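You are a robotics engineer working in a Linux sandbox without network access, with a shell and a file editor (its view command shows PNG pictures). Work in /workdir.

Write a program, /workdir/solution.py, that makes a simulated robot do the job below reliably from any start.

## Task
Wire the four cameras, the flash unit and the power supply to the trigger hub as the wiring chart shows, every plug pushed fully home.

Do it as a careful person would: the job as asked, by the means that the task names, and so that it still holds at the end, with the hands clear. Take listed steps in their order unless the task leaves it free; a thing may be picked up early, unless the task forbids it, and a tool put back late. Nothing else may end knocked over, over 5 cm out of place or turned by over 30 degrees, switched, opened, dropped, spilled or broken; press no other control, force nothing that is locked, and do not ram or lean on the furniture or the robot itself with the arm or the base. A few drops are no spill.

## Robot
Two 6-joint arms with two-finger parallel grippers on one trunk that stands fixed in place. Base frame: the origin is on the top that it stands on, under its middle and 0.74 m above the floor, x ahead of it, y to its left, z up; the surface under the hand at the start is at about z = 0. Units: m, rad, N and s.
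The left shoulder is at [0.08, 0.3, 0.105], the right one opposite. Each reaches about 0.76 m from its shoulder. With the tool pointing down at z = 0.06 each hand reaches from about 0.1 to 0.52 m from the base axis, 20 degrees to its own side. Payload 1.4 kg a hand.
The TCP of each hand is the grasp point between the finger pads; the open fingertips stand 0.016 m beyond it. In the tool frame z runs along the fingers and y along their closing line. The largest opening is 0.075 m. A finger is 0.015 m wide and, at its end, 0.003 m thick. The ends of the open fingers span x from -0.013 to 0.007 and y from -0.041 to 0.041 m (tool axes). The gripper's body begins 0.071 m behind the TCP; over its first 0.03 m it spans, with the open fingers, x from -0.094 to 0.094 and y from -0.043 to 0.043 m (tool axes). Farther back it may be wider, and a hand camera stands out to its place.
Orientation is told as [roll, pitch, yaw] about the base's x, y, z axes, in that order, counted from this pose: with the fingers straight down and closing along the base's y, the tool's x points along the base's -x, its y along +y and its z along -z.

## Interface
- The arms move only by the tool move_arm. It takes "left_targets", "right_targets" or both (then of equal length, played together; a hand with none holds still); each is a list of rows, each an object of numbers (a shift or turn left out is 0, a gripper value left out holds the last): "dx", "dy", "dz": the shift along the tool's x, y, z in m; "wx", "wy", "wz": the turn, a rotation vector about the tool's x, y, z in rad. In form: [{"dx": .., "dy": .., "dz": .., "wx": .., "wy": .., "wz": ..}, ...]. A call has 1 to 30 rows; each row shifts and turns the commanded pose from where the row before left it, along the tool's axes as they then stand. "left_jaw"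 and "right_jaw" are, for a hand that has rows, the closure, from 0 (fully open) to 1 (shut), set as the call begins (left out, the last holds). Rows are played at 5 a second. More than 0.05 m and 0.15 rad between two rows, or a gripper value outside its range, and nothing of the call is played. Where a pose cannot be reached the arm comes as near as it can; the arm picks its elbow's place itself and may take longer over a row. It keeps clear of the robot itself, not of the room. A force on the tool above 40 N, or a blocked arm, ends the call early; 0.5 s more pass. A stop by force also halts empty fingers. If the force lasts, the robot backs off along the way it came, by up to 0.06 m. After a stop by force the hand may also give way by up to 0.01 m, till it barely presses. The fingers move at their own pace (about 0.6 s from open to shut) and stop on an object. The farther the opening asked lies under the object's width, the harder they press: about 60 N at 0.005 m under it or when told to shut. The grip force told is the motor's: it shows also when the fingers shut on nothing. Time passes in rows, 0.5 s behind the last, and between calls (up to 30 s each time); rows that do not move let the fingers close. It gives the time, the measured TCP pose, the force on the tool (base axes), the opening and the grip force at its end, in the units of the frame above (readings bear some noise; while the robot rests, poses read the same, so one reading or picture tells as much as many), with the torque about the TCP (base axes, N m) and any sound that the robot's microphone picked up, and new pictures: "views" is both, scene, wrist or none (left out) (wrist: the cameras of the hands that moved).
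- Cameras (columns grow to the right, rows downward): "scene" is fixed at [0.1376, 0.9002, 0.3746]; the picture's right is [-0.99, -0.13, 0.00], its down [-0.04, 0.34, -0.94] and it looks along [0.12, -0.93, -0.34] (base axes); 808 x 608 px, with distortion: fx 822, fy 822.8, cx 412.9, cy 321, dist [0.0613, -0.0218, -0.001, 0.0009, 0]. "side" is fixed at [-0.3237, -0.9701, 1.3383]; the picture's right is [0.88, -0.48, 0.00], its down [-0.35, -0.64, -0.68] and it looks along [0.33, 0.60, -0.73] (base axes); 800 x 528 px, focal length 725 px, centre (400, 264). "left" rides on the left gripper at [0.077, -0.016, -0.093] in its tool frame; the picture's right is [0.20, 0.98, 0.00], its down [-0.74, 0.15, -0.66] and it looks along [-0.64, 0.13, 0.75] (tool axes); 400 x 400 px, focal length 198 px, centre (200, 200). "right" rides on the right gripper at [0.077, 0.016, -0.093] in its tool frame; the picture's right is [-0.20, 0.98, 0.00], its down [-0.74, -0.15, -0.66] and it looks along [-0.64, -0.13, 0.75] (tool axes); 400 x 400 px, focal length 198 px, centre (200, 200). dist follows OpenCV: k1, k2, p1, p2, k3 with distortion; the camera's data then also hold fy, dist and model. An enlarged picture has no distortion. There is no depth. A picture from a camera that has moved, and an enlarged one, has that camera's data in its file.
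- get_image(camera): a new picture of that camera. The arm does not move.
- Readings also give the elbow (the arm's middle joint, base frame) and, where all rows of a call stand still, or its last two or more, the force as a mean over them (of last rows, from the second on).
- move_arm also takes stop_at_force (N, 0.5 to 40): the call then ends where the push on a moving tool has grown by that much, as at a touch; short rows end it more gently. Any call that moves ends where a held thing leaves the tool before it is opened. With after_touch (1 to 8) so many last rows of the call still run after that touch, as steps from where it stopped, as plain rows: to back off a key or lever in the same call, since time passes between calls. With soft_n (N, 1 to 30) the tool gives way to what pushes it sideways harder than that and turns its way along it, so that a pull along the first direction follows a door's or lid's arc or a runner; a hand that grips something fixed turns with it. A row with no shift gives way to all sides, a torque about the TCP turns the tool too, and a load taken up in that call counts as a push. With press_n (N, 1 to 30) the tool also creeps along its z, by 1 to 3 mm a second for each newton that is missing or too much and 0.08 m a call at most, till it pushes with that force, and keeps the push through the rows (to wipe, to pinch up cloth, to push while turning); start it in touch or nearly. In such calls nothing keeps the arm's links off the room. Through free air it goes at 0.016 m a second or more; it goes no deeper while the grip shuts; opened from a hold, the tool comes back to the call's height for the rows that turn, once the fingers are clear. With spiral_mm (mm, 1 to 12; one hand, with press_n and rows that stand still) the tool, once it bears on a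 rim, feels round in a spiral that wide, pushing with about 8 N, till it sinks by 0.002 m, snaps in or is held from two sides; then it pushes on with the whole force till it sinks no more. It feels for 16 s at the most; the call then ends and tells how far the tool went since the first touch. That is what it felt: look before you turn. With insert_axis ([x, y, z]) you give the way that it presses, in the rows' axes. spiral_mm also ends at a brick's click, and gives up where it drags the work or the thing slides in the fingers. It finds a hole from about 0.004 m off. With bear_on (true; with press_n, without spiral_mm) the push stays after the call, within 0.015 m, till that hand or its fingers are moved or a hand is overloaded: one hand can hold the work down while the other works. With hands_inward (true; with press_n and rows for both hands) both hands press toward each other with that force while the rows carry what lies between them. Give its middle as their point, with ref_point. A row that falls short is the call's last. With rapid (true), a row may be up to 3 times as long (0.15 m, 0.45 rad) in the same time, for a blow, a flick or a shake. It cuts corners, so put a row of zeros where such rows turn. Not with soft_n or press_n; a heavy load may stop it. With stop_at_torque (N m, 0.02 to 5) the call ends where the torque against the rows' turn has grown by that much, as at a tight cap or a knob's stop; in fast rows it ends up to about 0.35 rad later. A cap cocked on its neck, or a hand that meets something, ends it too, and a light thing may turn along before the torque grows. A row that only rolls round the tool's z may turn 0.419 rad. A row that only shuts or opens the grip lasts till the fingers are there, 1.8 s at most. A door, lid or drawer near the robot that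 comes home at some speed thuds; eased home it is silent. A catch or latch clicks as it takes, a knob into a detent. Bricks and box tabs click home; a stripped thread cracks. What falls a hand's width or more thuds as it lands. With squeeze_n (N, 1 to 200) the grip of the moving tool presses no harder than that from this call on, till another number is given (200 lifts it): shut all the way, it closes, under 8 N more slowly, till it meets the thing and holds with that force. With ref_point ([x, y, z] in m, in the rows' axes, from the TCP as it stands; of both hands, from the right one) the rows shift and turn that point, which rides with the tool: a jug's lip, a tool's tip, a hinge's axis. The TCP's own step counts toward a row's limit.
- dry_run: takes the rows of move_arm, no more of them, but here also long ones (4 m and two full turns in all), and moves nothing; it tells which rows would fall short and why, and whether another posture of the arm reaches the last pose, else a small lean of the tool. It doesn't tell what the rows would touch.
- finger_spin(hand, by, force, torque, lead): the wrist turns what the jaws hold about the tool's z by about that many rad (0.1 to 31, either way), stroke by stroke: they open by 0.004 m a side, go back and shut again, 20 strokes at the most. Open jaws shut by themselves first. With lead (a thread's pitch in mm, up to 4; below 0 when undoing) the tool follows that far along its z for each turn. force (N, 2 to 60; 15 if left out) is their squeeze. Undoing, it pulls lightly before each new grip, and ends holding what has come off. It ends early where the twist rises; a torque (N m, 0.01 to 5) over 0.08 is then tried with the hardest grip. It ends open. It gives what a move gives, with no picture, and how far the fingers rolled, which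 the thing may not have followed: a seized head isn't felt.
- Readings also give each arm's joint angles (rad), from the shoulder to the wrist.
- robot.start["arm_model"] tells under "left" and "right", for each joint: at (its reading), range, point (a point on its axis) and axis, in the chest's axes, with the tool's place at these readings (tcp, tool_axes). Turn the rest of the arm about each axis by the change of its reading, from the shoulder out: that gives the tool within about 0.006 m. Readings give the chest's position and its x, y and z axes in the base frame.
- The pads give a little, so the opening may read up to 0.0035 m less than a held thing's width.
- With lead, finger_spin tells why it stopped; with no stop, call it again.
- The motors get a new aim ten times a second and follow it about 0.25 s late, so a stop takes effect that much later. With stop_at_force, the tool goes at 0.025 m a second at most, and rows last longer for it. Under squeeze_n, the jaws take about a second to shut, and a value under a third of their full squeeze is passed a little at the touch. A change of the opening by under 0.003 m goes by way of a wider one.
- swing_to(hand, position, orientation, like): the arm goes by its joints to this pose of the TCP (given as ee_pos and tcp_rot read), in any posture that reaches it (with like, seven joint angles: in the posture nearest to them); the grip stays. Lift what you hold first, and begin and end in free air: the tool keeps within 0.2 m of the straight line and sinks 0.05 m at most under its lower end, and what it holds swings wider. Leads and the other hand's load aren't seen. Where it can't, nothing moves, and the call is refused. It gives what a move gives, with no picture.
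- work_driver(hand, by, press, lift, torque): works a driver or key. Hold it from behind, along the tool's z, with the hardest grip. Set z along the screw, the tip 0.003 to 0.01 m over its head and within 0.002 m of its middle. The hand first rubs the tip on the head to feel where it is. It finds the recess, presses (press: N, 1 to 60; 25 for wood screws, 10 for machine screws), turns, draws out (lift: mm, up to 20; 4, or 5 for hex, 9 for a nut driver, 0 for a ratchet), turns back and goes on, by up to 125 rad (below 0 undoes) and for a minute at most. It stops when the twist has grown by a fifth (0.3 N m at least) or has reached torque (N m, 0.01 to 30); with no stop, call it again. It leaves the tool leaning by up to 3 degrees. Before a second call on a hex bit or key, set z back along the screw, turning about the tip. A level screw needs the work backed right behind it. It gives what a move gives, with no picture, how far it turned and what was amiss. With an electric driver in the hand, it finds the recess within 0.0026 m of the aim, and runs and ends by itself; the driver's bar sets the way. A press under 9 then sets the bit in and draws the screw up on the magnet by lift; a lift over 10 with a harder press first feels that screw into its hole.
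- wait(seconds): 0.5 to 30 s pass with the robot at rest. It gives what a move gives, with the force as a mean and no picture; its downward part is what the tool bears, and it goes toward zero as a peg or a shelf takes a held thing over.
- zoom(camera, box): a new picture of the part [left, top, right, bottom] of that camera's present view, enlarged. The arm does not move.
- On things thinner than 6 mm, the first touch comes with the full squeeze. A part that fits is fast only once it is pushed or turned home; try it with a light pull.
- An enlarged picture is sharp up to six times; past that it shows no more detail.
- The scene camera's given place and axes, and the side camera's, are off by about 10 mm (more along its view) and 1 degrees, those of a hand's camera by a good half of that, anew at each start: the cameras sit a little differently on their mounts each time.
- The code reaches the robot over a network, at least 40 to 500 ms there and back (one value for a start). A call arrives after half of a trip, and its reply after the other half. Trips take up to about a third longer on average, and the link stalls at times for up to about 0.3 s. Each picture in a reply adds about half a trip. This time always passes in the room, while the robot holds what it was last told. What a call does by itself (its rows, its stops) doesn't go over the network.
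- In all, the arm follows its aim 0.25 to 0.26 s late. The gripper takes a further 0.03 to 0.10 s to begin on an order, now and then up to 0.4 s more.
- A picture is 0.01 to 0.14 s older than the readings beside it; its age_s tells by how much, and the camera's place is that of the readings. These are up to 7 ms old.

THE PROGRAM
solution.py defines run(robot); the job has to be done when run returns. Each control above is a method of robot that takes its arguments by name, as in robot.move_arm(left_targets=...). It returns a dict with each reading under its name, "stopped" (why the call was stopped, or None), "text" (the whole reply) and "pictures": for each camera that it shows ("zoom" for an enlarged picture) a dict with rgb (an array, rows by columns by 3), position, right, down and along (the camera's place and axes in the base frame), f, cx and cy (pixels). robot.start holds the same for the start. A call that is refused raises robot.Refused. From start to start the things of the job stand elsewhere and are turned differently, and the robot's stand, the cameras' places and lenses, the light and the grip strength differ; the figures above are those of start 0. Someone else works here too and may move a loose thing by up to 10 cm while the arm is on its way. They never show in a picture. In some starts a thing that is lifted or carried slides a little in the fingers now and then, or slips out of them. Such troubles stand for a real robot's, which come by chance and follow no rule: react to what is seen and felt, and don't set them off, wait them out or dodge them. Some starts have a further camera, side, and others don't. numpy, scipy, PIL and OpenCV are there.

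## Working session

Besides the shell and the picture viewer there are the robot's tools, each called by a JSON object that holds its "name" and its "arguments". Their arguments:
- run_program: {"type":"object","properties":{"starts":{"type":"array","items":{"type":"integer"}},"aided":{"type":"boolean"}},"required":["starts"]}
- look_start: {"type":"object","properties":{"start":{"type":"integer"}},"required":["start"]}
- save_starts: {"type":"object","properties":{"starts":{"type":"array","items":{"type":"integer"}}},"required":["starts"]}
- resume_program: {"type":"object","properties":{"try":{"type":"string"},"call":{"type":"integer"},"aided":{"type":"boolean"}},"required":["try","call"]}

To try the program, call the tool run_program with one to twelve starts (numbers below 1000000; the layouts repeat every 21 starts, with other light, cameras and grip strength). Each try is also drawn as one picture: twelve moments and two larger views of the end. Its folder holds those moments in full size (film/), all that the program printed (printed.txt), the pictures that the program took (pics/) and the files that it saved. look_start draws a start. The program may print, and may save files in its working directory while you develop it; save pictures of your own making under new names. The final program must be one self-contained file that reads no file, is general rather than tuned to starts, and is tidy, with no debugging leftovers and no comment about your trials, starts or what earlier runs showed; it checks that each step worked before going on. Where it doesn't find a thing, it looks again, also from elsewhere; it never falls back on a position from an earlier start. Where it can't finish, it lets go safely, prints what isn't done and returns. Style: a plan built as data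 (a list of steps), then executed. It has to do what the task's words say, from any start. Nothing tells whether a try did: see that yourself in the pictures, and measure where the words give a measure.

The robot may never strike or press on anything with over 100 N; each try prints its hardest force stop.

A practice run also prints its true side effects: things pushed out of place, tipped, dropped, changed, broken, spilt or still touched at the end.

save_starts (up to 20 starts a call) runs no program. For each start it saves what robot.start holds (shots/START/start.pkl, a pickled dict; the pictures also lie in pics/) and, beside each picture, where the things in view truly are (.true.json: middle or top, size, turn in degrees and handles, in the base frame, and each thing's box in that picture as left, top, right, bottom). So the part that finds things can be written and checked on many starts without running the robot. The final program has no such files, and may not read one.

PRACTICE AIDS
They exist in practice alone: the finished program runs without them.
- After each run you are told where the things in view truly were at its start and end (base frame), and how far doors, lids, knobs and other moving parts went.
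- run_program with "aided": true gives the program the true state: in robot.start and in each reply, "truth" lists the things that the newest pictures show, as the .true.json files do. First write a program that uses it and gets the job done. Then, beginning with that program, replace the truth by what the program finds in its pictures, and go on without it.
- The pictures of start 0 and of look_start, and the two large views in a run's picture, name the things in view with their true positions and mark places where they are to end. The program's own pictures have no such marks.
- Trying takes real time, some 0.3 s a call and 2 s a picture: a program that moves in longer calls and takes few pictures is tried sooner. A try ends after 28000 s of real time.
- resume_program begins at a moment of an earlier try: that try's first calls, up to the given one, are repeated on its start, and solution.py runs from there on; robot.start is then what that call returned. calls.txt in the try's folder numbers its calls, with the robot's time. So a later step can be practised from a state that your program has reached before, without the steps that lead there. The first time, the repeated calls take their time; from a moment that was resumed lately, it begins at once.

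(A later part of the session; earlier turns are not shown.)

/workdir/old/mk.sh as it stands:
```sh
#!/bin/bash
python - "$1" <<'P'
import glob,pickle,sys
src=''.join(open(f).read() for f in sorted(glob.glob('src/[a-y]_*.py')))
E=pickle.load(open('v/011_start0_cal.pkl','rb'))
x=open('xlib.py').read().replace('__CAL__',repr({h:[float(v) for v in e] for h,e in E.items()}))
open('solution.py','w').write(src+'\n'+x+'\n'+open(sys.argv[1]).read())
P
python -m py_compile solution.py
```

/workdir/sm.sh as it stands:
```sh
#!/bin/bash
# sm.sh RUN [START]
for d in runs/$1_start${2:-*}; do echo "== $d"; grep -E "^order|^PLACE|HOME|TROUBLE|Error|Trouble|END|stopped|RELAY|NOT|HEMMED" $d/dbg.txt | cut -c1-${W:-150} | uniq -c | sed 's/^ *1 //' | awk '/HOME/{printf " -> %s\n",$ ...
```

{"name": "run_program", "arguments": {"starts": [5382,5403,5424,5445,5466,5380,5401,5422,5443,5464,5387,5408]}}

```text
start 5382: the program ran to its end; ended at 1344 s after 781 calls; force stops 0; side effects: none; picture: runs/052_start5382/film.png
truly, at the start (base frame, m): power lead middle [0.234, 0.338, 0.003]; power plug middle [0.328, 0.394, 0.006], turned -76.0 degrees; power plug middle [0.344, 0.33, 0.006], turned -82.0 degrees; sync lead middle [0.273, -0.335, 0.003]; sync plug middle [0.364, -0.27, 0.006], turned -73.0 degrees; sync plug middle [0.385, -0.335, 0.006], turned -73.0 degrees; data lead middle [0.225, 0.239, 0.003]; data plug middle [0.321, 0.28, 0.006], turned -86.0 degrees; data plug middle [0.336, 0.219, 0.006], turned -89.0 degrees; data lead middle [0.24, 0.067, 0.004]; data plug middle [0.328, 0.133, 0.006], turned -71.0 degrees; data plug middle [0.349, 0.069, 0.006], turned -72.0 degrees; data lead middle [0.216, 0.002, 0.004]; data plug middle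 [0.326, 0.001, 0.006], turned -107.0 degrees; data plug middle [0.303, -0.063, 0.006], turned -109.0 degrees; data lead middle [0.327, -0.089, 0.003]
truly, at the end (base frame, m): power lead middle [0.329, 0.24, 0.029]; power plug middle [0.421, 0.34, 0.05], turned -90.0 degrees; power plug middle [0.421, 0.14, 0.05], turned -90.0 degrees; sync lead middle [0.33, -0.159, 0.025]; sync plug middle [0.423, -0.06, 0.05], turned -90.0 degrees; sync plug middle [0.423, -0.26, 0.049], turned -91.0 degrees; data lead middle [0.326, 0.184, 0.027]; data plug middle [0.421, 0.268, 0.05], turned -90.0 degrees; data plug middle [0.421, 0.1, 0.05], turned -90.0 degrees; data lead middle [0.336, 0.1, 0.03]; data plug middle [0.421, 0.205, 0.05], turned -90.0 degrees; data plug middle [0.421, 0.06, 0.05], turned -90.0 degrees; data lead middle [0.339, -0.059, 0.026]; data plug middle [0.421, -0.02, 0.05], turned -91.0 degrees; data plug middle [0.421, -0.125, 0.05], turned -90.0 degrees; data lead middle [0.34, -0.09, 0.029]
make room for the lead of the blue camera: the right arm stopped: stopped in row 7 (right hand): the held thing left the tool; the commanded pose is now the measured one
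make room for the lead of the blue camera: the plug sits too deep in the fingers
All six leads are plugged in.

start 5403: the program ran to its end; ended at 1510 s after 912 calls; force stops 0; side effects: none; picture: runs/052_start5403/film.png
truly, at the start (base frame, m): power lead middle [0.234, 0.338, 0.003]; power plug middle [0.328, 0.394, 0.006], turned -76.0 degrees; power plug middle [0.344, 0.33, 0.006], turned -82.0 degrees; sync lead middle [0.273, -0.335, 0.003]; sync plug middle [0.364, -0.27, 0.006], turned -73.0 degrees; sync plug middle [0.385, -0.335, 0.006], turned -73.0 degrees; data lead middle [0.225, 0.239, 0.003]; data plug middle [0.321, 0.28, 0.006], turned -86.0 degrees; data plug middle [0.336, 0.219, 0.006], turned -89.0 degrees; data lead middle [0.24, 0.067, 0.004]; data plug middle [0.328, 0.133, 0.006], turned -71.0 degrees; data plug middle [0.349, 0.069, 0.006], turned -72.0 degrees; data lead middle [0.216, 0.002, 0.004]; data plug middle [0.326, 0.001, 0.006], turned -107.0 degrees; data plug middle [0.303, -0.063, 0.006], turned -109.0 degrees; data lead middle [0.327, -0.089, 0.003]
truly, at the end (base frame, m): power lead middle [0.329, 0.24, 0.03]; power plug middle [0.421, 0.34, 0.05], turned -90.0 degrees; power plug middle [0.421, 0.14, 0.05], turned -90.0 degrees; sync lead middle [0.329, -0.16, 0.028]; sync plug middle [0.423, -0.06, 0.05], turned -90.0 degrees; sync plug middle [0.423, -0.26, 0.049], turned -90.0 degrees; data lead middle [0.325, 0.184, 0.027]; data plug middle [0.421, 0.268, 0.05], turned -90.0 degrees; data plug middle [0.421, 0.1, 0.05], turned -90.0 degrees; data lead middle [0.33, 0.108, 0.029]; data plug middle [0.421, 0.205, 0.05], turned -90.0 degrees; data plug middle [0.421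, 0.06, 0.05], turned -90.0 degrees; data lead middle [0.337, -0.033, 0.027]; data plug middle [0.421, -0.02, 0.05], turned -91.0 degrees; data plug middle [0.421, -0.125, 0.05], turned -90.0 degrees; data lead middle [0.34, -0.101, 0.028]
All six leads are plugged in.

start 5424: the program ran to its end; ended at 1336 s after 748 calls; force stops 0; side effects: none; picture: runs/052_start5424/film.png
truly, at the start (base frame, m): power lead middle [0.234, 0.338, 0.003]; power plug middle [0.328, 0.394, 0.006], turned -76.0 degrees; power plug middle [0.344, 0.33, 0.006], turned -82.0 degrees; sync lead middle [0.273, -0.335, 0.003]; sync plug middle [0.364, -0.27, 0.006], turned -73.0 degrees; sync plug middle [0.385, -0.335, 0.006], turned -73.0 degrees; data lead middle [0.225, 0.239, 0.003]; data plug middle [0.321, 0.28, 0.006], turned -86.0 degrees; data plug middle [0.336, 0.219, 0.006], turned -89.0 degrees; data lead middle [0.24, 0.067, 0.004]; data plug middle [0.328, 0.133, 0.006], turned -71.0 degrees; data plug middle [0.349, 0.069, 0.006], turned -72.0 degrees; data lead middle [0.216, 0.002, 0.004]; data plug middle [0.326, 0.001, 0.006], turned -107.0 degrees; data plug middle [0.303, -0.063, 0.006], turned -109.0 degrees; data lead middle [0.327, -0.089, 0.003]
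truly, at the end (base frame, m): power lead middle [0.329, 0.24, 0.029]; power plug middle [0.421, 0.34, 0.05], turned -90.0 degrees; power plug middle [0.421, 0.14, 0.05], turned -90.0 degrees; sync lead middle [0.33, -0.16, 0.026]; sync plug middle [0.423, -0.06, 0.05], turned -89.0 degrees; sync plug middle [0.423, -0.26, 0.049], turned -91.0 degrees; data lead middle [0.326, 0.184, 0.027]; data plug middle [0.421, 0.268, 0.05], turned -90.0 degrees; data plug middle [0.421, 0.1, 0.05], turned -90.0 degrees; data lead middle [0.336, 0.099, 0.03]; data plug middle [0.421, 0.205, 0.05], turned -90.0 degrees; data plug middle [0.421, 0.06, 0.05], turned -90.0 degrees; data lead middle [0.34, -0.062, 0.026]; data plug middle [0.421, -0.02, 0.05], turned -91.0 degrees; data plug middle [0.421, -0.125, 0.05], turned -89.0 degrees; data lead middle [0.341, -0.091, 0.027]
make room for the lead of the blue camera: something is in the fingers' way
make room for the lead of the blue camera: a cable lies across the plug
All six leads are plugged in.

start 5445: the program ran to its end; ended at 1248 s after 739 calls; force stops 0; side effects: none; picture: runs/052_start5445/film.png
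truly, at the start (base frame, m): power lead middle [0.234, 0.338, 0.003]; power plug middle [0.328, 0.394, 0.006], turned -76.0 degrees; power plug middle [0.344, 0.33, 0.006], turned -82.0 degrees; sync lead middle [0.273, -0.335, 0.003]; sync plug middle [0.364, -0.27, 0.006], turned -73.0 degrees; sync plug middle [0.385, -0.335, 0.006], turned -73.0 degrees; data lead middle [0.225, 0.239, 0.003]; data plug middle [0.321, 0.28, 0.006], turned -86.0 degrees; data plug middle [0.336, 0.219, 0.006], turned -89.0 degrees; data lead middle [0.24, 0.067, 0.004]; data plug middle [0.328, 0.133, 0.006], turned -71.0 degrees; data plug middle [0.349, 0.069, 0.006], turned -72.0 degrees; data lead middle [0.216, 0.002, 0.004]; data plug middle [0.326, 0.001, 0.006], turned -107.0 degrees; data plug middle [0.303, -0.063, 0.006], turned -109.0 degrees; data lead middle [0.327, -0.089, 0.003]
truly, at the end (base frame, m): power lead middle [0.329, 0.24, 0.029]; power plug middle [0.421, 0.34, 0.049], turned -90.0 degrees; power plug middle [0.421, 0.14, 0.05], turned -90.0 degrees; sync lead middle [0.33, -0.16, 0.027]; sync plug middle [0.423, -0.06, 0.05], turned -90.0 degrees; sync plug middle [0.423, -0.26, 0.05], turned -91.0 degrees; data lead middle [0.326, 0.184, 0.027]; data plug middle [0.421, 0.268, 0.05], turned -90.0 degrees; data plug middle [0.421, 0.1, 0.05], turned -90.0 degrees; data lead middle [0.335, 0.101, 0.03]; data plug middle [0.421, 0.205, 0.05], turned -90.0 degrees; data plug middle [0.421, 0.06, 0.05], turned -90.0 degrees; data lead middle [0.339, -0.059, 0.026]; data plug middle [0.421, -0.02, 0.05], turned -91.0 degrees; data plug middle [0.421, -0.125, 0.05], turned -89.0 degrees; data lead middle [0.34, -0.09, 0.029]
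make room for the lead of the blue camera: something is in the fingers' way
make room for the lead of the blue camera: a cable lies across the plug
All six leads are plugged in.

start 5466: the program ran to its end; ended at 1320 s after 741 calls; force stops 0; side effects: none; picture: runs/052_start5466/film.png
truly, at the start (base frame, m): power lead middle [0.234, 0.338, 0.003]; power plug middle [0.328, 0.394, 0.006], turned -76.0 degrees; power plug middle [0.344, 0.33, 0.006], turned -82.0 degrees; sync lead middle [0.273, -0.335, 0.003]; sync plug middle [0.364, -0.27, 0.006], turned -73.0 degrees; sync plug middle [0.385, -0.335, 0.006], turned -73.0 degrees; data lead middle [0.225, 0.239, 0.003]; data plug middle [0.321, 0.28, 0.006], turned -86.0 degrees; data plug middle [0.336, 0.219, 0.006], turned -89.0 degrees; data lead middle [0.24, 0.067, 0.004]; data plug middle [0.328, 0.133, 0.006], turned -71.0 degrees; data plug middle [0.349, 0.069, 0.006], turned -72.0 degrees; data lead middle [0.216, 0.002, 0.004]; data plug middle [0.326, 0.001, 0.006], turned -107.0 degrees; data plug middle [0.303, -0.063, 0.006], turned -109.0 degrees; data lead middle [0.327, -0.089, 0.003]
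truly, at the end (base frame, m): power lead middle [0.329, 0.24, 0.029]; power plug middle [0.421, 0.34, 0.049], turned -90.0 degrees; power plug middle [0.421, 0.14, 0.05], turned -90.0 degrees; sync lead middle [0.33, -0.159, 0.025]; sync plug middle [0.423, -0.06, 0.05], turned -90.0 degrees; sync plug middle [0.423, -0.26, 0.049], turned -91.0 degrees; data lead middle [0.326, 0.184, 0.027]; data plug middle [0.421, 0.268, 0.05], turned -90.0 degrees; data plug middle [0.421, 0.1, 0.05], turned -90.0 degrees; data lead middle [0.336, 0.1, 0.03]; data plug middle [0.421, 0.205, 0.05], turned -90.0 degrees; data plug middle [0.421, 0.06, 0.05], turned -90.0 degrees; data lead middle [0.339, -0.06, 0.026]; data plug middle [0.421, -0.02, 0.05], turned -91.0 degrees; data plug middle [0.421, -0.125, 0.05], turned -90.0 degrees; data lead middle [0.34, -0.09, 0.029]
All six leads are plugged in.

start 5380: the program ran to its end; ended at 1525 s after 821 calls; force stops 0; side effects: none; picture: runs/052_start5380/film.png
truly, at the start (base frame, m): power lead middle [0.228, 0.423, 0.003]; power plug middle [0.334, 0.394, 0.006], turned -124.0 degrees; power plug middle [0.296, 0.337, 0.006], turned -122.0 degrees; sync lead middle [0.261, -0.239, 0.003]; sync plug middle [0.36, -0.187, 0.006], turned -80.0 degrees; sync plug middle [0.371, -0.254, 0.006], turned -80.0 degrees; data lead middle [0.287, 0.327, 0.003]; data plug middle [0.395, 0.342, 0.006], turned -101.0 degrees; data plug middle [0.383, 0.275, 0.006], turned -100.0 degrees; data lead middle [0.23, 0.153, 0.004]; data plug middle [0.31, 0.23, 0.006], turned -64.0 degrees; data plug middle [0.338, 0.167, 0.006], turned -63.0 degrees; data lead middle [0.266, 0.09, 0.004]; data plug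 middle [0.373, 0.118, 0.006], turned -94.0 degrees; data plug middle [0.368, 0.051, 0.006], turned -94.0 degrees; data lead middle [0.207, -0.057, 0.003]
truly, at the end (base frame, m): power lead middle [0.329, 0.34, 0.029]; power plug middle [0.421, 0.44, 0.049], turned -90.0 degrees; power plug middle [0.421, 0.24, 0.05], turned -90.0 degrees; sync lead middle [0.328, -0.059, 0.03]; sync plug middle [0.423, 0.04, 0.05], turned -90.0 degrees; sync plug middle [0.423, -0.16, 0.049], turned -91.0 degrees; data lead middle [0.326, 0.284, 0.024]; data plug middle [0.421, 0.368, 0.05], turned -90.0 degrees; data plug middle [0.421, 0.2, 0.05], turned -90.0 degrees; data lead middle [0.335, 0.201, 0.03]; data plug middle [0.421, 0.305, 0.05], turned -90.0 degrees; data plug middle [0.421, 0.16, 0.05], turned -89.0 degrees; data lead middle [0.33, 0.059, 0.029]; data plug middle [0.421, 0.08, 0.05], turned -90.0 degrees; data plug middle [0.421, -0.025, 0.05], turned -91.0 degrees; data lead middle [0.33, 0.016, 0.031]
All six leads are plugged in.

start 5401: the program ran to its end; ended at 2347 s after 1335 calls; force stops 0; side effects: none; picture: runs/052_start5401/film.png
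truly, at the start (base frame, m): power lead middle [0.228, 0.423, 0.003]; power plug middle [0.334, 0.394, 0.006], turned -124.0 degrees; power plug middle [0.296, 0.337, 0.006], turned -122.0 degrees; sync lead middle [0.261, -0.239, 0.003]; sync plug middle [0.36, -0.187, 0.006], turned -80.0 degrees; sync plug middle [0.371, -0.254, 0.006], turned -80.0 degrees; data lead middle [0.287, 0.327, 0.003]; data plug middle [0.395, 0.342, 0.006], turned -101.0 degrees; data plug middle [0.383, 0.275, 0.006], turned -100.0 degrees; data lead middle [0.23, 0.153, 0.004]; data plug middle [0.31, 0.23, 0.006], turned -64.0 degrees; data plug middle [0.338, 0.167, 0.006], turned -63.0 degrees; data lead middle [0.266, 0.09, 0.004]; data plug middle [0.373, 0.118, 0.006], turned -94.0 degrees; data plug middle [0.368, 0.051, 0.006], turned -94.0 degrees; data lead middle [0.207, -0.057, 0.003]
truly, at the end (base frame, m): power lead middle [0.332, 0.334, 0.025]; power plug middle [0.421, 0.44, 0.049], turned -90.0 degrees; power plug middle [0.421, 0.24, 0.049], turned -90.0 degrees; sync lead middle [0.329, -0.059, 0.029]; sync plug middle [0.423, 0.04, 0.05], turned -90.0 degrees; sync plug middle [0.423, -0.16, 0.049], turned -91.0 degrees; data lead middle [0.334, 0.278, 0.021]; data plug middle [0.421, 0.368, 0.05], turned -90.0 degrees; data plug middle [0.421, 0.2, 0.05], turned -90.0 degrees; data lead middle [0.343, 0.199, 0.026]; data plug middle [0.421, 0.305, 0.049], turned -90.0 degrees; data plug middle [0.421, 0.159, 0.05], turned -89.0 degrees; data lead middle [0.33, 0.056, 0.026]; data plug middle [0.421, 0.08, 0.05], turned -90.0 degrees; data plug middle [0.421, -0.025, 0.05], turned -91.0 degrees; data lead middle [0.33, 0.016, 0.029]
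plug in one end of the lead of the red camera: something is in the fingers' way
plug in one end of the lead of the red camera: something is in the fingers' way
plug in one end of the lead of the red camera: the plug sits too deep in the fingers
plug in one end of the lead of the red camera: the plug is no longer where it was seen
plug in one end of the lead of the red camera: the plug is no longer where it was seen
plug in one end of the lead of the red camera: the plug lies otherwise than it seemed
plug in one end of the lead of the red camera: the plug lies otherwise than it seemed
plug in the other end of the lead of the red camera: the fingers did not get hold of the plug alone
plug in the other end of the lead of the red camera: something is in the fingers' way
plug in the other end of the lead of the red camera: the plug lies otherwise than it seemed
plug in the other end of the lead of the red camera: the fingers did not get hold of the plug alone
plug in the other end of the lead of the red camera: the fingers did not get hold of the plug alone
plug in the other end of the lead of the red camera: something is in the fingers' way
All six leads are plugged in.

start 5422: the program ran to its end; ended at 1463 s after 828 calls; force stops 0; side effects: none; picture: runs/052_start5422/film.png
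truly, at the start (base frame, m): power lead middle [0.228, 0.423, 0.003]; power plug middle [0.334, 0.394, 0.006], turned -124.0 degrees; power plug middle [0.296, 0.337, 0.006], turned -122.0 degrees; sync lead middle [0.261, -0.239, 0.003]; sync plug middle [0.36, -0.187, 0.006], turned -80.0 degrees; sync plug middle [0.371, -0.254, 0.006], turned -80.0 degrees; data lead middle [0.287, 0.327, 0.003]; data plug middle [0.395, 0.342, 0.006], turned -101.0 degrees; data plug middle [0.383, 0.275, 0.006], turned -100.0 degrees; data lead middle [0.23, 0.153, 0.004]; data plug middle [0.31, 0.23, 0.006], turned -64.0 degrees; data plug middle [0.338, 0.167, 0.006], turned -63.0 degrees; data lead middle [0.266, 0.09, 0.004]; data plug middle [0.373, 0.118, 0.006], turned -94.0 degrees; data plug middle [0.368, 0.051, 0.006], turned -94.0 degrees; data lead middle [0.207, -0.057, 0.003]
truly, at the end (base frame, m): power lead middle [0.329, 0.341, 0.029]; power plug middle [0.421, 0.44, 0.049], turned -91.0 degrees; power plug middle [0.421, 0.24, 0.05], turned -90.0 degrees; sync lead middle [0.328, -0.059, 0.029]; sync plug middle [0.423, 0.04, 0.05], turned -90.0 degrees; sync plug middle [0.423, -0.16, 0.049], turned -91.0 degrees; data lead middle [0.326, 0.285, 0.025]; data plug middle [0.421, 0.368, 0.05], turned -90.0 degrees; data plug middle [0.421, 0.2, 0.05], turned -90.0 degrees; data lead middle [0.336, 0.2, 0.03]; data plug middle [0.421, 0.305, 0.05], turned -90.0 degrees; data plug middle [0.421, 0.16, 0.05], turned -89.0 degrees; data lead middle [0.329, 0.057, 0.028]; data plug middle [0.421, 0.08, 0.05], turned -91.0 degrees; data plug middle [0.421, -0.025, 0.05], turned -90.0 degrees; data lead middle [0.33, 0.017, 0.03]
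All six leads are plugged in.

start 5443: the program ran to its end; ended at 1533 s after 872 calls; force stops 0; side effects: none; picture: runs/052_start5443/film.png
truly, at the start (base frame, m): power lead middle [0.228, 0.423, 0.003]; power plug middle [0.334, 0.394, 0.006], turned -124.0 degrees; power plug middle [0.296, 0.337, 0.006], turned -122.0 degrees; sync lead middle [0.261, -0.239, 0.003]; sync plug middle [0.36, -0.187, 0.006], turned -80.0 degrees; sync plug middle [0.371, -0.254, 0.006], turned -80.0 degrees; data lead middle [0.287, 0.327, 0.003]; data plug middle [0.395, 0.342, 0.006], turned -101.0 degrees; data plug middle [0.383, 0.275, 0.006], turned -100.0 degrees; data lead middle [0.23, 0.153, 0.004]; data plug middle [0.31, 0.23, 0.006], turned -64.0 degrees; data plug middle [0.338, 0.167, 0.006], turned -63.0 degrees; data lead middle [0.266, 0.09, 0.004]; data plug middle [0.373, 0.118, 0.006], turned -94.0 degrees; data plug middle [0.368, 0.051, 0.006], turned -94.0 degrees; data lead middle [0.207, -0.057, 0.003]
truly, at the end (base frame, m): power lead middle [0.329, 0.34, 0.029]; power plug middle [0.421, 0.44, 0.049], turned -90.0 degrees; power plug middle [0.421, 0.24, 0.05], turned -90.0 degrees; sync lead middle [0.328, -0.059, 0.03]; sync plug middle [0.423, 0.04, 0.05], turned -90.0 degrees; sync plug middle [0.423, -0.16, 0.05], turned -90.0 degrees; data lead middle [0.326, 0.285, 0.024]; data plug middle [0.421, 0.368, 0.05], turned -90.0 degrees; data plug middle [0.421, 0.2, 0.05], turned -90.0 degrees; data lead middle [0.336, 0.2, 0.029]; data plug middle [0.421, 0.305, 0.05], turned -90.0 degrees; data plug middle [0.421, 0.16, 0.05], turned -89.0 degrees; data lead middle [0.329, 0.058, 0.029]; data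 plug middle [0.421, 0.08, 0.05], turned -91.0 degrees; data plug middle [0.421, -0.025, 0.05], turned -91.0 degrees; data lead middle [0.33, 0.016, 0.03]
All six leads are plugged in.

start 5464: the program ran to its end; ended at 1668 s after 1032 calls; force stops 0; side effects: none; picture: runs/052_start5464/film.png
truly, at the start (base frame, m): power lead middle [0.228, 0.423, 0.003]; power plug middle [0.334, 0.394, 0.006], turned -124.0 degrees; power plug middle [0.296, 0.337, 0.006], turned -122.0 degrees; sync lead middle [0.261, -0.239, 0.003]; sync plug middle [0.36, -0.187, 0.006], turned -80.0 degrees; sync plug middle [0.371, -0.254, 0.006], turned -80.0 degrees; data lead middle [0.287, 0.327, 0.003]; data plug middle [0.395, 0.342, 0.006], turned -101.0 degrees; data plug middle [0.383, 0.275, 0.006], turned -100.0 degrees; data lead middle [0.23, 0.153, 0.004]; data plug middle [0.31, 0.23, 0.006], turned -64.0 degrees; data plug middle [0.338, 0.167, 0.006], turned -63.0 degrees; data lead middle [0.266, 0.09, 0.004]; data plug middle [0.373, 0.118, 0.006], turned -94.0 degrees; data plug middle [0.368, 0.051, 0.006], turned -94.0 degrees; data lead middle [0.207, -0.057, 0.003]
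truly, at the end (base frame, m): power lead middle [0.332, 0.328, 0.028]; power plug middle [0.421, 0.44, 0.05], turned -90.0 degrees; power plug middle [0.421, 0.24, 0.049], turned -89.0 degrees; sync lead middle [0.328, -0.059, 0.03]; sync plug middle [0.423, 0.04, 0.05], turned -90.0 degrees; sync plug middle [0.423, -0.16, 0.05], turned -91.0 degrees; data lead middle [0.329, 0.299, 0.025]; data plug middle [0.421, 0.368, 0.05], turned -90.0 degrees; data plug middle [0.421, 0.2, 0.05], turned -90.0 degrees; data lead middle [0.336, 0.201, 0.029]; data plug middle [0.421, 0.305, 0.05], turned -90.0 degrees; data plug middle [0.421, 0.16, 0.05], turned -90.0 degrees; data lead middle [0.33, 0.059, 0.029]; data plug middle [0.421, 0.08, 0.05], turned -90.0 degrees; data plug middle [0.421, -0.025, 0.05], turned -90.0 degrees; data lead middle [0.33, 0.016, 0.031]
find the sockets, the chart and the leads, to wire the hub: the chart could not be read
plug in one end of the lead of the red camera: something is in the fingers' way
plug in one end of the lead of the red camera: something is in the fingers' way
plug in one end of the lead of the red camera: something is in the fingers' way
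plug in one end of the lead of the red camera: something is in the fingers' way
All six leads are plugged in.

start 5387: the program ran to its end; ended at 1582 s after 746 calls; force stops 0; side effects: none; picture: runs/052_start5387/film.png
truly, at the start (base frame, m): power lead middle [0.206, 0.323, 0.029]; power plug middle [0.296, 0.383, 0.006], turned 17.0 degrees; power plug middle [0.305, 0.302, 0.01], turned -13.0 degrees; sync lead middle [0.257, -0.306, 0.003]; sync plug middle [0.357, -0.256, 0.006], turned -82.0 degrees; sync plug middle [0.367, -0.324, 0.006], turned -82.0 degrees; data lead middle [0.247, 0.249, 0.003]; data plug middle [0.355, 0.27, 0.006], turned -97.0 degrees; data plug middle [0.346, 0.203, 0.006], turned -96.0 degrees; data lead middle [0.221, 0.089, 0.004]; data plug middle [0.321, 0.133, 0.006], turned -84.0 degrees; data plug middle [0.328, 0.067, 0.006], turned -84.0 degrees; data lead middle [0.279, 0.025, 0.003]; data plug middle [0.388, 0.023, 0.006], turned -107.0 degrees; data plug middle [0.367, -0.041, 0.006], turned -109.0 degrees; data lead middle [0.288, -0.152, 0.003]
truly, at the end (base frame, m): power lead middle [0.328, 0.241, 0.034]; power plug middle [0.421, 0.34, 0.049], turned -90.0 degrees; power plug middle [0.421, 0.14, 0.05], turned -166.0 degrees; sync lead middle [0.328, -0.159, 0.03]; sync plug middle [0.423, -0.06, 0.05], turned -90.0 degrees; sync plug middle [0.423, -0.26, 0.049], turned -90.0 degrees; data lead middle [0.326, 0.184, 0.025]; data plug middle [0.421, 0.268, 0.05], turned -90.0 degrees; data plug middle [0.421, 0.1, 0.05], turned -90.0 degrees; data lead middle [0.324, 0.132, 0.026]; data plug middle [0.421, 0.205, 0.05], turned -90.0 degrees; data plug middle [0.421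, 0.06, 0.05], turned -90.0 degrees; data lead middle [0.322, -0.064, 0.024]; data plug middle [0.421, -0.02, 0.05], turned -90.0 degrees; data plug middle [0.421, -0.125, 0.049], turned -90.0 degrees; data lead middle [0.33, -0.084, 0.03]
All six leads are plugged in.

start 5408: the program ran to its end; ended at 1417 s after 767 calls; force stops 0; side effects: none; picture: runs/052_start5408/film.png
truly, at the start (base frame, m): power lead middle [0.206, 0.323, 0.029]; power plug middle [0.296, 0.383, 0.006], turned 17.0 degrees; power plug middle [0.305, 0.302, 0.01], turned -13.0 degrees; sync lead middle [0.257, -0.306, 0.003]; sync plug middle [0.357, -0.256, 0.006], turned -82.0 degrees; sync plug middle [0.367, -0.324, 0.006], turned -82.0 degrees; data lead middle [0.247, 0.249, 0.003]; data plug middle [0.355, 0.27, 0.006], turned -97.0 degrees; data plug middle [0.346, 0.203, 0.006], turned -96.0 degrees; data lead middle [0.221, 0.089, 0.004]; data plug middle [0.321, 0.133, 0.006], turned -84.0 degrees; data plug middle [0.328, 0.067, 0.006], turned -84.0 degrees; data lead middle [0.279, 0.025, 0.003]; data plug middle [0.388, 0.023, 0.006], turned -107.0 degrees; data plug middle [0.367, -0.041, 0.006], turned -109.0 degrees; data lead middle [0.288, -0.152, 0.003]
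truly, at the end (base frame, m): power lead middle [0.328, 0.241, 0.035]; power plug middle [0.421, 0.34, 0.05], turned -90.0 degrees; power plug middle [0.421, 0.14, 0.05], turned -168.0 degrees; sync lead middle [0.329, -0.16, 0.029]; sync plug middle [0.423, -0.06, 0.05], turned -90.0 degrees; sync plug middle [0.423, -0.26, 0.05], turned -90.0 degrees; data lead middle [0.326, 0.184, 0.025]; data plug middle [0.421, 0.268, 0.049], turned -90.0 degrees; data plug middle [0.421, 0.1, 0.05], turned -90.0 degrees; data lead middle [0.324, 0.133, 0.025]; data plug middle [0.421, 0.205, 0.05], turned -90.0 degrees; data plug middle [0.421, 0.06, 0.05], turned -90.0 degrees; data lead middle [0.323, -0.079, 0.023]; data plug middle [0.421, -0.02, 0.05], turned -90.0 degrees; data plug middle [0.421, -0.125, 0.049], turned -90.0 degrees; data lead middle [0.331, -0.085, 0.027]
plug in the other end of the lead of the yellow camera: the plug lies otherwise than it seemed
plug in the other end of the lead of the blue camera: the plug lies otherwise than it seemed
All six leads are plugged in.
```

```bash
cd /workdir && for s in 5382 5403 5424 5401 5464 5380; do ./sm.sh 052 $s | cut -c1-140 | grep -v -E "sync"; done; for r in 050_start5149 050_start5170 041_start1012 039_start130; do ./sm.sh ${r%_*} ${r#*start} | cut -c1-140 | grep -v sync; done
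```

```text
== runs/052_start5382
order 10.06 [('green', 92), ('blue', -45), ('yellow', -41), ('flash', -310), ('red', 239), ('power', 352)]
PLACE data [-81.3  27.5   5.5] 15 -> CAM 2 left -0.5 1000 -> 1
HEMMED
PLACE data [-31.3 -43.8   5.5] -5 -> CAM 3 left -0.5 64 -> 1
RELAY data [ -32.5 -107.5    5.5] -20 -> [ -57.5 -120.     5.5] -14 right -0.5 0.026 0.0 camera 4 from the left
PLACE data [-101.3  -42.5    5.5] -20 -> CAM 4 right -0.5 23 -> 1
PLACE data [-93.8 103.7   5.5] 35 -> camera 2 from the left left -0.5 84 -> 1
HEMMED
PLACE data [-131.3 -102.5    5.5] -20 -> camera 3 from the left right -0.5 50
TROUBLE the right arm stopped: stopped in row 7 (right hand): the held thing left the tool; the commanded pose is now the measured one
HEMMED
PLACE data [-143.8 -117.5    5.5] -55 -> camera 3 from the left right -0.5 69
TROUBLE the plug sits too deep in the fingers
HEMMED
PLACE data [-141.3 -118.8    5.5] -55 -> camera 3 from the left right -0.5 69 -> 1
PLACE data [ -68.8 -123.8    5.5] -55 -> camera 4 from the left right -0.5 40 -> 1
PLACE data [-95.  176.2   5.5] 0 -> CAM 1 left -0.5 18 -> 1
PLACE data [-103.8  235.     5.5] 55 -> camera 1 from the left left -0.5 77 -> 1
PLACE power [-87.5 287.5   6. ] 5 -> POWER left -0.5 65 -> 1
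PLACE power [-101.3  335.     6. ] 65 -> the supply's OUT left -0.5 114 -> 1
END 941 cpu 39
== runs/052_start5403
order 10.09 [('green', 91), ('blue', -44), ('yellow', -41), ('flash', -313), ('red', 237), ('power', 351)]
PLACE data [-83.8  26.2   5.5] 15 -> CAM 2 left -0.5 1000 -> 1
HEMMED
PLACE data [-31.3 -43.8   5.5] 0 -> CAM 3 left -0.5 64 -> 1
RELAY data [ -32.5 -107.5    5.5] -20 -> [ -57.5 -120.     5.5] -14 right -0.5 0.026 0.0 camera 4 from the left
PLACE data [-101.3  -43.8    5.5] -20 -> CAM 4 right -0.5 24 -> 1
PLACE data [-92.5 102.5   5.5] 35 -> camera 2 from the left left -0.5 83 -> 1
RELAY data [-131.3 -102.5    5.5] -20 -> [-120.  -140.     5.5] -43 right -0.5 0.026 0.0 camera 3 from the left
PLACE data [ -55.  -131.3    5.5] -50 -> camera 4 from the left right -0.5 71 -> 1
RELAY data [-147.5 -190.     5.5] -90 -> [-132.5 -227.5    5.5] -46 left -0.5 0.026 0.0 camera 3 from the left
RELAY data [-137.5 -208.8    5.5] -80 -> [-132.5 -246.3    5.5] -46 left -0.5 0.026 0.0 camera 3 from the left
RELAY data [-137.5 -218.8    5.5] -80 -> [-132.5 -256.3    5.5] -46 left -0.5 0.026 0.0 camera 3 from the left
RELAY data [-125.  -218.8    5.5] -70 -> [-132.5 -256.3    5.5] -46 right -0.5 0.05 0 camera 3 from the left
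PLACE data [-116.3 -227.5    5.5] -45 -> camera 3 from the left right -0.5 23 -> 1
PLACE data [-97.5 175.    5.5] 0 -> CAM 1 left -0.5 17 -> 1
PLACE data [-105.   233.7    5.5] 55 -> camera 1 from the left left -0.5 76 -> 2
PLACE power [-88.8 286.2   6. ] 5 -> POWER left -0.5 64 -> 1
PLACE power [-103.8  335.     6. ] 70 -> the supply's OUT left -0.5 114 -> 1
END 1070 cpu 47
== runs/052_start5424
order 10.01 [('green', 91), ('blue', -45), ('yellow', -41), ('flash', -311), ('red', 237), ('power', 352)]
PLACE data [-83.8  26.2   5.5] 15 -> CAM 2 left -0.5 1000 -> 1
HEMMED
PLACE data [-32.5 -43.8   5.5] -5 -> CAM 3 left -0.5 64 -> 1
RELAY data [ -35.  -106.3    5.5] -20 -> [ -57.5 -118.8    5.5] -14 right -0.5 0.026 0.0 camera 4 from the left
PLACE data [-102.5  -43.8    5.5] -20 -> CAM 4 right -0.5 24 -> 1
PLACE data [-92.5 102.5   5.5] 35 -> camera 2 from the left left -0.5 83 -> 1
HEMMED
PLACE data [-133.8 -100.     5.5] -15 -> camera 3 from the left right -0.5 49
TROUBLE something is in the fingers' way
HEMMED
PLACE data [-131.3 -110.     5.5] -45 -> camera 3 from the left right -0.6 56
TROUBLE a cable lies across the plug
HEMMED
PLACE data [-129.5 -110.4    6.5] -47 -> camera 3 from the left right -0.6 56 -> 1
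PLACE data [ -40.  -132.5    5.5] -40 -> camera 4 from the left right -0.5 33 -> 1
PLACE data [-96.3 176.2   5.5] 0 -> CAM 1 left -0.5 18 -> 1
PLACE data [-102.5  235.     5.5] 50 -> camera 1 from the left left -0.5 77 -> 1
PLACE power [-91.3 287.5   6. ] 10 -> POWER left -0.5 65 -> 1
PLACE power [-102.5  335.     6. ] 70 -> the supply's OUT left -0.5 114 -> 1
END 912 cpu 37
== runs/052_start5401
order 10.08 [('yellow', -24), ('power', 254), ('red', 201), ('green', 89), ('blue', -149), ('flash', -328)]
RELAY data [-128.8 -148.8    5.5] 5 -> [-132.5 -123.8    5.5] 12 left -0.5 0.026 0.0 CAM 3
PLACE data [-62.5 -22.5   5.5] -5 -> CAM 4 left -0.5 1000 -> 1
RELAY data [-38.8 201.2   5.5] -10 -> [-57.5 226.2   5.5] -4 left -0.5 0.026 0.0 camera 1 from the left
RELAY data [-48.8 133.7   5.5] -10 -> [-82.5 121.2   5.5] -15 left -0.5 0.026 0.0 CAM 1
PLACE data [-72.5  32.5   5.5] 35 -> CAM 2 left -0.5 93 -> 1
PLACE data [-65.  -93.8   5.5] 10 -> camera 3 from the left left -0.5 34 -> 1
PLACE power [-101.3  253.7    6. ] -35 -> the supply's OUT left -0.5 234 -> 1
PLACE power [-136.3  196.2    6. ] -45 -> POWER left -0.5 108 -> 1
HEMMED
PLACE data [-120.    90.     5.5] 40 -> camera 2 from the left left -0.5 33 -> 1
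PLACE data [-71.3 125.    5.5] -15 -> CAM 1 left -0.5 20
TROUBLE something is in the fingers' way
PLACE data [-72.5 123.7   5.5] -10 -> CAM 1 left -0.6 18
TROUBLE something is in the fingers' way
PLACE data [-67.5 115.    5.5] -15 -> CAM 1 left -0.5 11
TROUBLE the plug sits too deep in the fingers
RELAY data [-37.5 222.5   5.5] 15 -> [-57.5 247.5   5.5] 23 left -0.5 0.05 0 camera 1 from the left
RELAY data [-40.  121.2   5.5] -5 -> [-107.5   46.2    5.5] -28 left -0.5 0.063 0 CAM 1
TROUBLE the plug is no longer where it was seen
RELAY data [-41.3 122.5   5.5] -35 -> [-120.    85.     5.5] -46 left -0.5 0.076 0.4 CAM 1
TROUBLE the plug is no longer where it was seen
RELAY data [-41.3 121.2   5.5] 25 -> [-95.   46.2   5.5] 12 left -0.5 0.076 0 CAM 1
TROUBLE the plug lies otherwise than it seemed
RELAY data [-41.8 128.3   7.6] -69 -> [-120.   190.8    5.5] -46 left -0.5 0.09 0 CAM 1
TROUBLE the plug lies otherwise than it seemed
PLACE data [-53.8 241.2   5.5] 25 -> camera 1 from the left left -0.5 57 -> 2
RELAY data [-40.  121.2   5.5] -20 -> [-95.  183.7   5.5] -19 left -0.5 0.05 0 CAM 1
TROUBLE the fingers did not get hold of the plug alone
RELAY data [-32.5 130.    5.5] -35 -> [-120.    80.     5.5] -46 left -0.5 0.076 0.4 CAM 1
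TROUBLE something is in the fingers' way
RELAY data [-33.8 162.5   5.5] -15 -> [-95.  175.    5.5] -21 left -0.5 0.063 0 CAM 1
TROUBLE the plug lies otherwise than it seemed
RELAY data [-25.7 161.4   7.3] -7 -> [-95.  186.4   5.5] -18 left -0.5 0.076 0 CAM 1
TROUBLE the fingers did not get hold of the plug alone
RELAY data [-38.8 138.7   5.5] -5 -> [-107.5  176.2    5.5] -28 left -0.5 0.063 0 CAM 1
TROUBLE the fingers did not get hold of the plug alone
RELAY data [-53.8  98.7   5.5] -50 -> [-107.5   61.2    5.5] -46 left 0 0.076 0 CAM 1
TROUBLE something is in the fingers' way
RELAY data [-60.   93.7   5.5] -60 -> [-107.5   68.7    5.5] -46 left -0.5 0.05 0.4 CAM 1
RELAY data [-108.8   62.5    5.5] -70 -> [-70.   50.    5.5] -43 left 0 0.063 0 CAM 1
PLACE data [-83.8  48.7   5.5] -70 -> CAM 1 left -0.5 24 -> 1
PLACE data [-137.5 -123.8    5.5] 15 -> CAM 3 left -0.5 24 -> 1
PLACE data [-113.8 -207.5    5.5] -55 -> camera 4 from the left right -0.5 50 -> 1
END 1521 cpu 58
== runs/052_start5464
TROUBLE the chart could not be read
order 10.11 [('yellow', -24), ('power', 252), ('red', 201), ('green', 89), ('blue', -150), ('flash', -329)]
RELAY data [-131.3 -150.     5.5] 5 -> [-132.5 -125.     5.5] 12 left -0.5 0.026 0.0 CAM 3
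PLACE data [-61.3 -22.5   5.5] -5 -> CAM 4 left -0.5 1000 -> 1
RELAY data [-36.3 201.2   5.5] -10 -> [-57.5 226.2   5.5] -4 left -0.5 0.026 0.0 camera 1 from the left
RELAY data [-50.  135.    5.5] -10 -> [-82.5 122.5   5.5] -15 left -0.5 0.026 0.0 CAM 1
PLACE data [-71.3  33.7   5.5] 35 -> CAM 2 left -0.5 94 -> 1
PLACE data [-61.3 -93.8   5.5] 5 -> camera 3 from the left left -0.5 34 -> 1
PLACE power [-101.3  253.7    6. ] -35 -> the supply's OUT left -0.5 234 -> 1
PLACE power [-136.3  196.2    6. ] -45 -> POWER left -0.5 108 -> 1
HEMMED
PLACE data [-120.    92.5    5.5] 45 -> camera 2 from the left left -0.5 31 -> 1
PLACE data [-72.5 125.    5.5] -15 -> CAM 1 left -0.5 19
TROUBLE something is in the fingers' way
PLACE data [-82.5 113.7   5.5] 10 -> CAM 1 left -0.6 6
TROUBLE something is in the fingers' way
PLACE data [-66.3 115.    5.5] -15 -> CAM 1 left -0.5 11
TROUBLE something is in the fingers' way
RELAY data [-67.5 113.7   5.5] -15 -> [-107.5   51.2    5.5] -35 left -0.5 0.05 0 CAM 1
TROUBLE something is in the fingers' way
PLACE data [-63.8 110.    5.5] -15 -> CAM 1 left -0.6 7 -> 1
PLACE data [-27.5 231.2   5.5] 10 -> camera 1 from the left left -0.5 66 -> 1
PLACE data [-137.5 -125.     5.5] 15 -> CAM 3 left -0.5 23 -> 1
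PLACE data [-115.  -207.5    5.5] -55 -> camera 4 from the left right -0.5 50 -> 1
END 1150 cpu 54
== runs/052_start5380
order 11.65 [('yellow', -24), ('red', 200), ('green', 87), ('power', 252), ('blue', -149), ('flash', -328)]
RELAY data [-128.8 -148.8    5.5] 5 -> [-132.5 -123.8    5.5] 12 left -0.5 0.026 0.0 CAM 3
PLACE data [-62.5 -23.8   5.5] -5 -> CAM 4 left -0.5 1000 -> 1
RELAY data [-37.5 198.7   5.5] -10 -> [-57.5 223.7   5.5] -4 left -0.5 0.026 0.0 camera 1 from the left
RELAY data [-50.  133.7   5.5] -10 -> [-57.5 108.7   5.5] -17 left -0.5 0.026 0.0 CAM 1
PLACE data [-72.5  32.5   5.5] 35 -> CAM 2 left -0.5 93 -> 2
PLACE data [-62.5 -93.8   5.5] 10 -> camera 3 from the left left -0.5 34 -> 1
HEMMED
PLACE data [-121.3   90.     5.5] 45 -> camera 2 from the left left -0.5 72 -> 1
RELAY power [-138.8  195.     6. ] -30 -> [-107.5  170.     6. ] -32 left -0.5 0.026 0.0 POWER
PLACE data [-57.5 110.    5.5] -25 -> CAM 1 left -0.5 54 -> 1
PLACE data [-46.3 218.7   5.5] 15 -> camera 1 from the left left -0.5 54 -> 1
PLACE power [-108.8  167.5    6. ] -25 -> POWER left -0.5 13 -> 1
PLACE power [-92.5 246.2   6. ] 40 -> the supply's OUT left -0.5 26 -> 1
PLACE data [-137.5 -126.3    5.5] 15 -> CAM 3 left -0.5 22 -> 1
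PLACE data [-115.  -206.3    5.5] -55 -> camera 4 from the left right -0.5 49 -> 1
END 1035 cpu 40
== runs/050_start5149
order 11.66 [('yellow', -24), ('red', 201), ('green', 89), ('power', 254), ('blue', -149), ('flash', -329)]
RELAY data [-128.8 -148.8    5.5] 10 -> [-132.5 -123.8    5.5] 17 left -0.5 0.026 0.0 CAM 3
PLACE data [-61.3 -23.8   5.5] -5 -> CAM 4 left -0.5 1000 -> 1
RELAY data [-40.  201.2   5.5] -10 -> [-57.5 226.2   5.5] -4 left -0.5 0.026 0.0 camera 1 from the left
RELAY data [-50.  133.7   5.5] -10 -> [-57.5 108.7   5.5] -17 left -0.5 0.026 0.0 CAM 1
PLACE data [-72.5  32.5   5.5] 35 -> CAM 2 left -0.5 93 -> 1
PLACE data [-63.8 -93.8   5.5] 10 -> camera 3 from the left left -0.5 34 -> 1
RELAY data [-121.3   90.     5.5] 45 -> [-120.   127.5    5.5] 46 left -0.5 0.026 0.0 camera 2 from the left
RELAY power [-141.3  196.2    6. ] -30 -> [-195.   196.2    6. ] -38 left -0.5 0.026 0.0 POWER
PLACE data [-58.8 113.7   5.5] -20 -> CAM 1 left -0.5 94 -> 1
PLACE data [-38.8 222.5   5.5] 20 -> camera 1 from the left left -0.5 163 -> 1
RELAY power [-128.8  167.5    6. ] -40 -> [-95. 180.   6.] -31 left -0.5 0.026 0.0 POWER
PLACE data [-136.3  116.2    5.5] 60 -> camera 2 from the left left -0.5 18
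TROUBLE something is in the fingers' way
PLACE data [-123.8  135.     5.5] 70 -> camera 2 from the left left -0.6 39 -> 1
PLACE power [-100.   251.2    6. ] -25 -> the supply's OUT left -0.5 33 -> 1
PLACE power [-106.3  168.7    6. ] -35 -> POWER left -0.5 13 -> 1
PLACE data [-137.5 -125.     5.5] 20 -> CAM 3 left -0.5 23 -> 1
PLACE data [-113.8 -207.5    5.5] -55 -> camera 4 from the left right -0.5 50 -> 1
END 1052 cpu 39
== runs/050_start5170
order 10.08 [('yellow', -23), ('power', 254), ('red', 201), ('green', 89), ('blue', -149), ('flash', -328)]
RELAY data [-130.  -148.8    5.5] 10 -> [-132.5 -123.8    5.5] 17 left -0.5 0.026 0.0 CAM 3
PLACE data [-62.5 -22.5   5.5] -5 -> CAM 4 left -0.5 1000 -> 1
RELAY data [-37.5 201.2   5.5] -10 -> [-57.5 226.2   5.5] -4 left -0.5 0.026 0.0 camera 1 from the left
RELAY data [-48.8 133.7   5.5] -10 -> [-82.5 121.2   5.5] -15 left -0.5 0.026 0.0 CAM 1
PLACE data [-73.8  33.7   5.5] 40 -> CAM 2 left -0.5 94 -> 1
PLACE data [-65.  -93.8   5.5] 10 -> camera 3 from the left left -0.5 34 -> 1
PLACE power [-101.3  253.7    6. ] -35 -> the supply's OUT left -0.5 234 -> 1
PLACE power [-136.3  195.     6. ] -45 -> POWER left -0.5 110 -> 1
RELAY data [-121.3   91.2    5.5] 45 -> [-195.    78.7    5.5] 46 left -0.5 0.026 0.0 camera 2 from the left
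PLACE data [-76.3 122.5   5.5] -5 -> CAM 1 left -0.5 16 -> 1
PLACE data [-42.5 222.5   5.5] 15 -> camera 1 from the left left -0.5 77 -> 1
PLACE data [-196.3   95.     5.5] 80 -> camera 2 from the left left -0.5 44 -> 1
PLACE data [-133.8 -125.     5.5] 15 -> CAM 3 left -0.5 25 -> 1
PLACE data [-115.  -206.3    5.5] -55 -> camera 4 from the left right -0.5 49 -> 1
END 970 cpu 38
== runs/041_start1012
order 11.72 [('yellow', -23), ('red', 201), ('green', 89), ('power', 252), ('blue', -149), ('flash', -326)]
RELAY data [-130.  -148.8    5.5] 10 -> [-132.5 -123.8    5.5] 17 left -0.5 0.026 0.0 CAM 3
PLACE data [-60.  -22.5   5.5] -5 -> CAM 4 left -0.5 1000 -> 1
RELAY data [-38.8 201.2   5.5] -10 -> [-57.5 226.2   5.5] -4 left -0.5 0.026 0.0 camera 1 from the left
RELAY data [-50.  135.    5.5] -10 -> [-57.5 110.    5.5] -17 left -0.5 0.026 0.0 CAM 1
PLACE data [-72.5  33.7   5.5] 35 -> CAM 2 left -0.5 94 -> 1
PLACE data [-62.5 -92.5   5.5] 10 -> camera 3 from the left left -0.6 33 -> 1
RELAY data [-120.    90.     5.5] 40 -> [-120.   127.5    5.5] 46 left -0.5 0.026 0.0 camera 2 from the left
RELAY power [-138.8  195.     6. ] -30 -> [-195.  195.    6.] -38 left -0.5 0.026 0.0 POWER
PLACE data [-61.3 112.5   5.5] -20 -> CAM 1 left -0.5 93 -> 1
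PLACE data [-40.  222.5   5.5] 15 -> camera 1 from the left left -0.5 162 -> 1
RELAY power [-143.8  158.7    6. ] -45 -> [-107.5  183.7    6. ] -33 left -0.5 0.026 0.0 POWER
RELAY data [-211.3  122.5    5.5] 100 -> [-182.5  110.     5.5] 46 left -0.25 0.022 0.0 camera 2 from the left
PLACE data [-180.   117.5    5.5] 70 -> camera 2 from the left left -0.5 20 -> 1
PLACE power [-98.8 252.5   6. ] -35 -> the supply's OUT left -0.5 33 -> 1
PLACE power [-108.8  175.     6. ] -40 -> POWER left -0.5 20 -> 1
PLACE data [-136.3 -123.8    5.5] 20 -> CAM 3 left -0.5 25 -> 1
PLACE data [-115.  -208.8    5.5] -55 -> camera 4 from the left right -0.5 51 -> 1
END 1451 cpu 116
== runs/039_start130
order 11.86 [('yellow', -24), ('red', 201), ('green', 87), ('power', 252), ('blue', -149), ('flash', -328)]
RELAY data [-130.  -148.8    5.5] 10 -> [-132.5 -123.8    5.5] 17 left -0.5 0.026 0.0 CAM 3
PLACE data [-62.5 -22.5   5.5] -5 -> CAM 4 left -0.5 1000 -> 1
RELAY data [-40.  201.2   5.5] -10 -> [-57.5 226.2   5.5] -4 left -0.5 0.026 0.0 camera 1 from the left
RELAY data [-48.8 133.7   5.5] -10 -> [-57.5 108.7   5.5] -17 left -0.5 0.026 0.0 CAM 1
PLACE data [-72.5  32.5   5.5] 35 -> CAM 2 left -0.5 93 -> 1
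PLACE data [-65.  -93.8   5.5] 10 -> camera 3 from the left left -0.5 34 -> 1
RELAY data [-120.    90.     5.5] 40 -> [-120.   127.5    5.5] 46 left -0.5 0.026 0.0 camera 2 from the left
RELAY power [-138.8  195.     6. ] -30 -> [-195.  195.    6.] -38 left -0.5 0.026 0.0 POWER
PLACE data [-61.3 111.2   5.5] -25 -> CAM 1 left -0.5 91 -> 1
PLACE data [-37.5 222.5   5.5] 20 -> camera 1 from the left left -0.5 163 -> 1
RELAY power [-136.3  158.7    6. ] -45 -> [-107.5  183.7    6. ] -34 left -0.5 0.026 0.0 POWER
RELAY data [-205.   126.2    5.5] 95 -> [-207.5  163.7    5.5] 46 left -0.25 0.022 0.0 camera 2 from the left
PLACE data [-208.8  147.5    5.5] 90 -> camera 2 from the left left -0.5 44 -> 1
PLACE power [-98.8 253.7   6. ] -30 -> the supply's OUT left -0.5 34 -> 1
PLACE power [-116.3  175.     6. ] -45 -> POWER left -0.5 23 -> 1
PLACE data [-135.  -123.8    5.5] 15 -> CAM 3 left -0.5 26 -> 1
PLACE data [-115.  -206.3    5.5] -55 -> camera 4 from the left right -0.5 49 -> 1
END 1554 cpu 160
```

```bash
cd /workdir && cp old/src_051/* src/ && cat mk.sh && ./mk.sh final && wc solution.py && awk 'length>120' solution.py | head; grep -n "DBG\|open(\|pickle" solution.py; cp solution.py old/final_051.py
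```

```text
#!/bin/bash
cd /workdir
if [ "$1" = final ]; then cat src/[a-y]_*.py | grep -v '#DBG$' > solution.py; else cat src/[a-y]_*.py xdev.py $1 > solution.py; fi
python -m py_compile solution.py
 1961 11746 97608 solution.py
```

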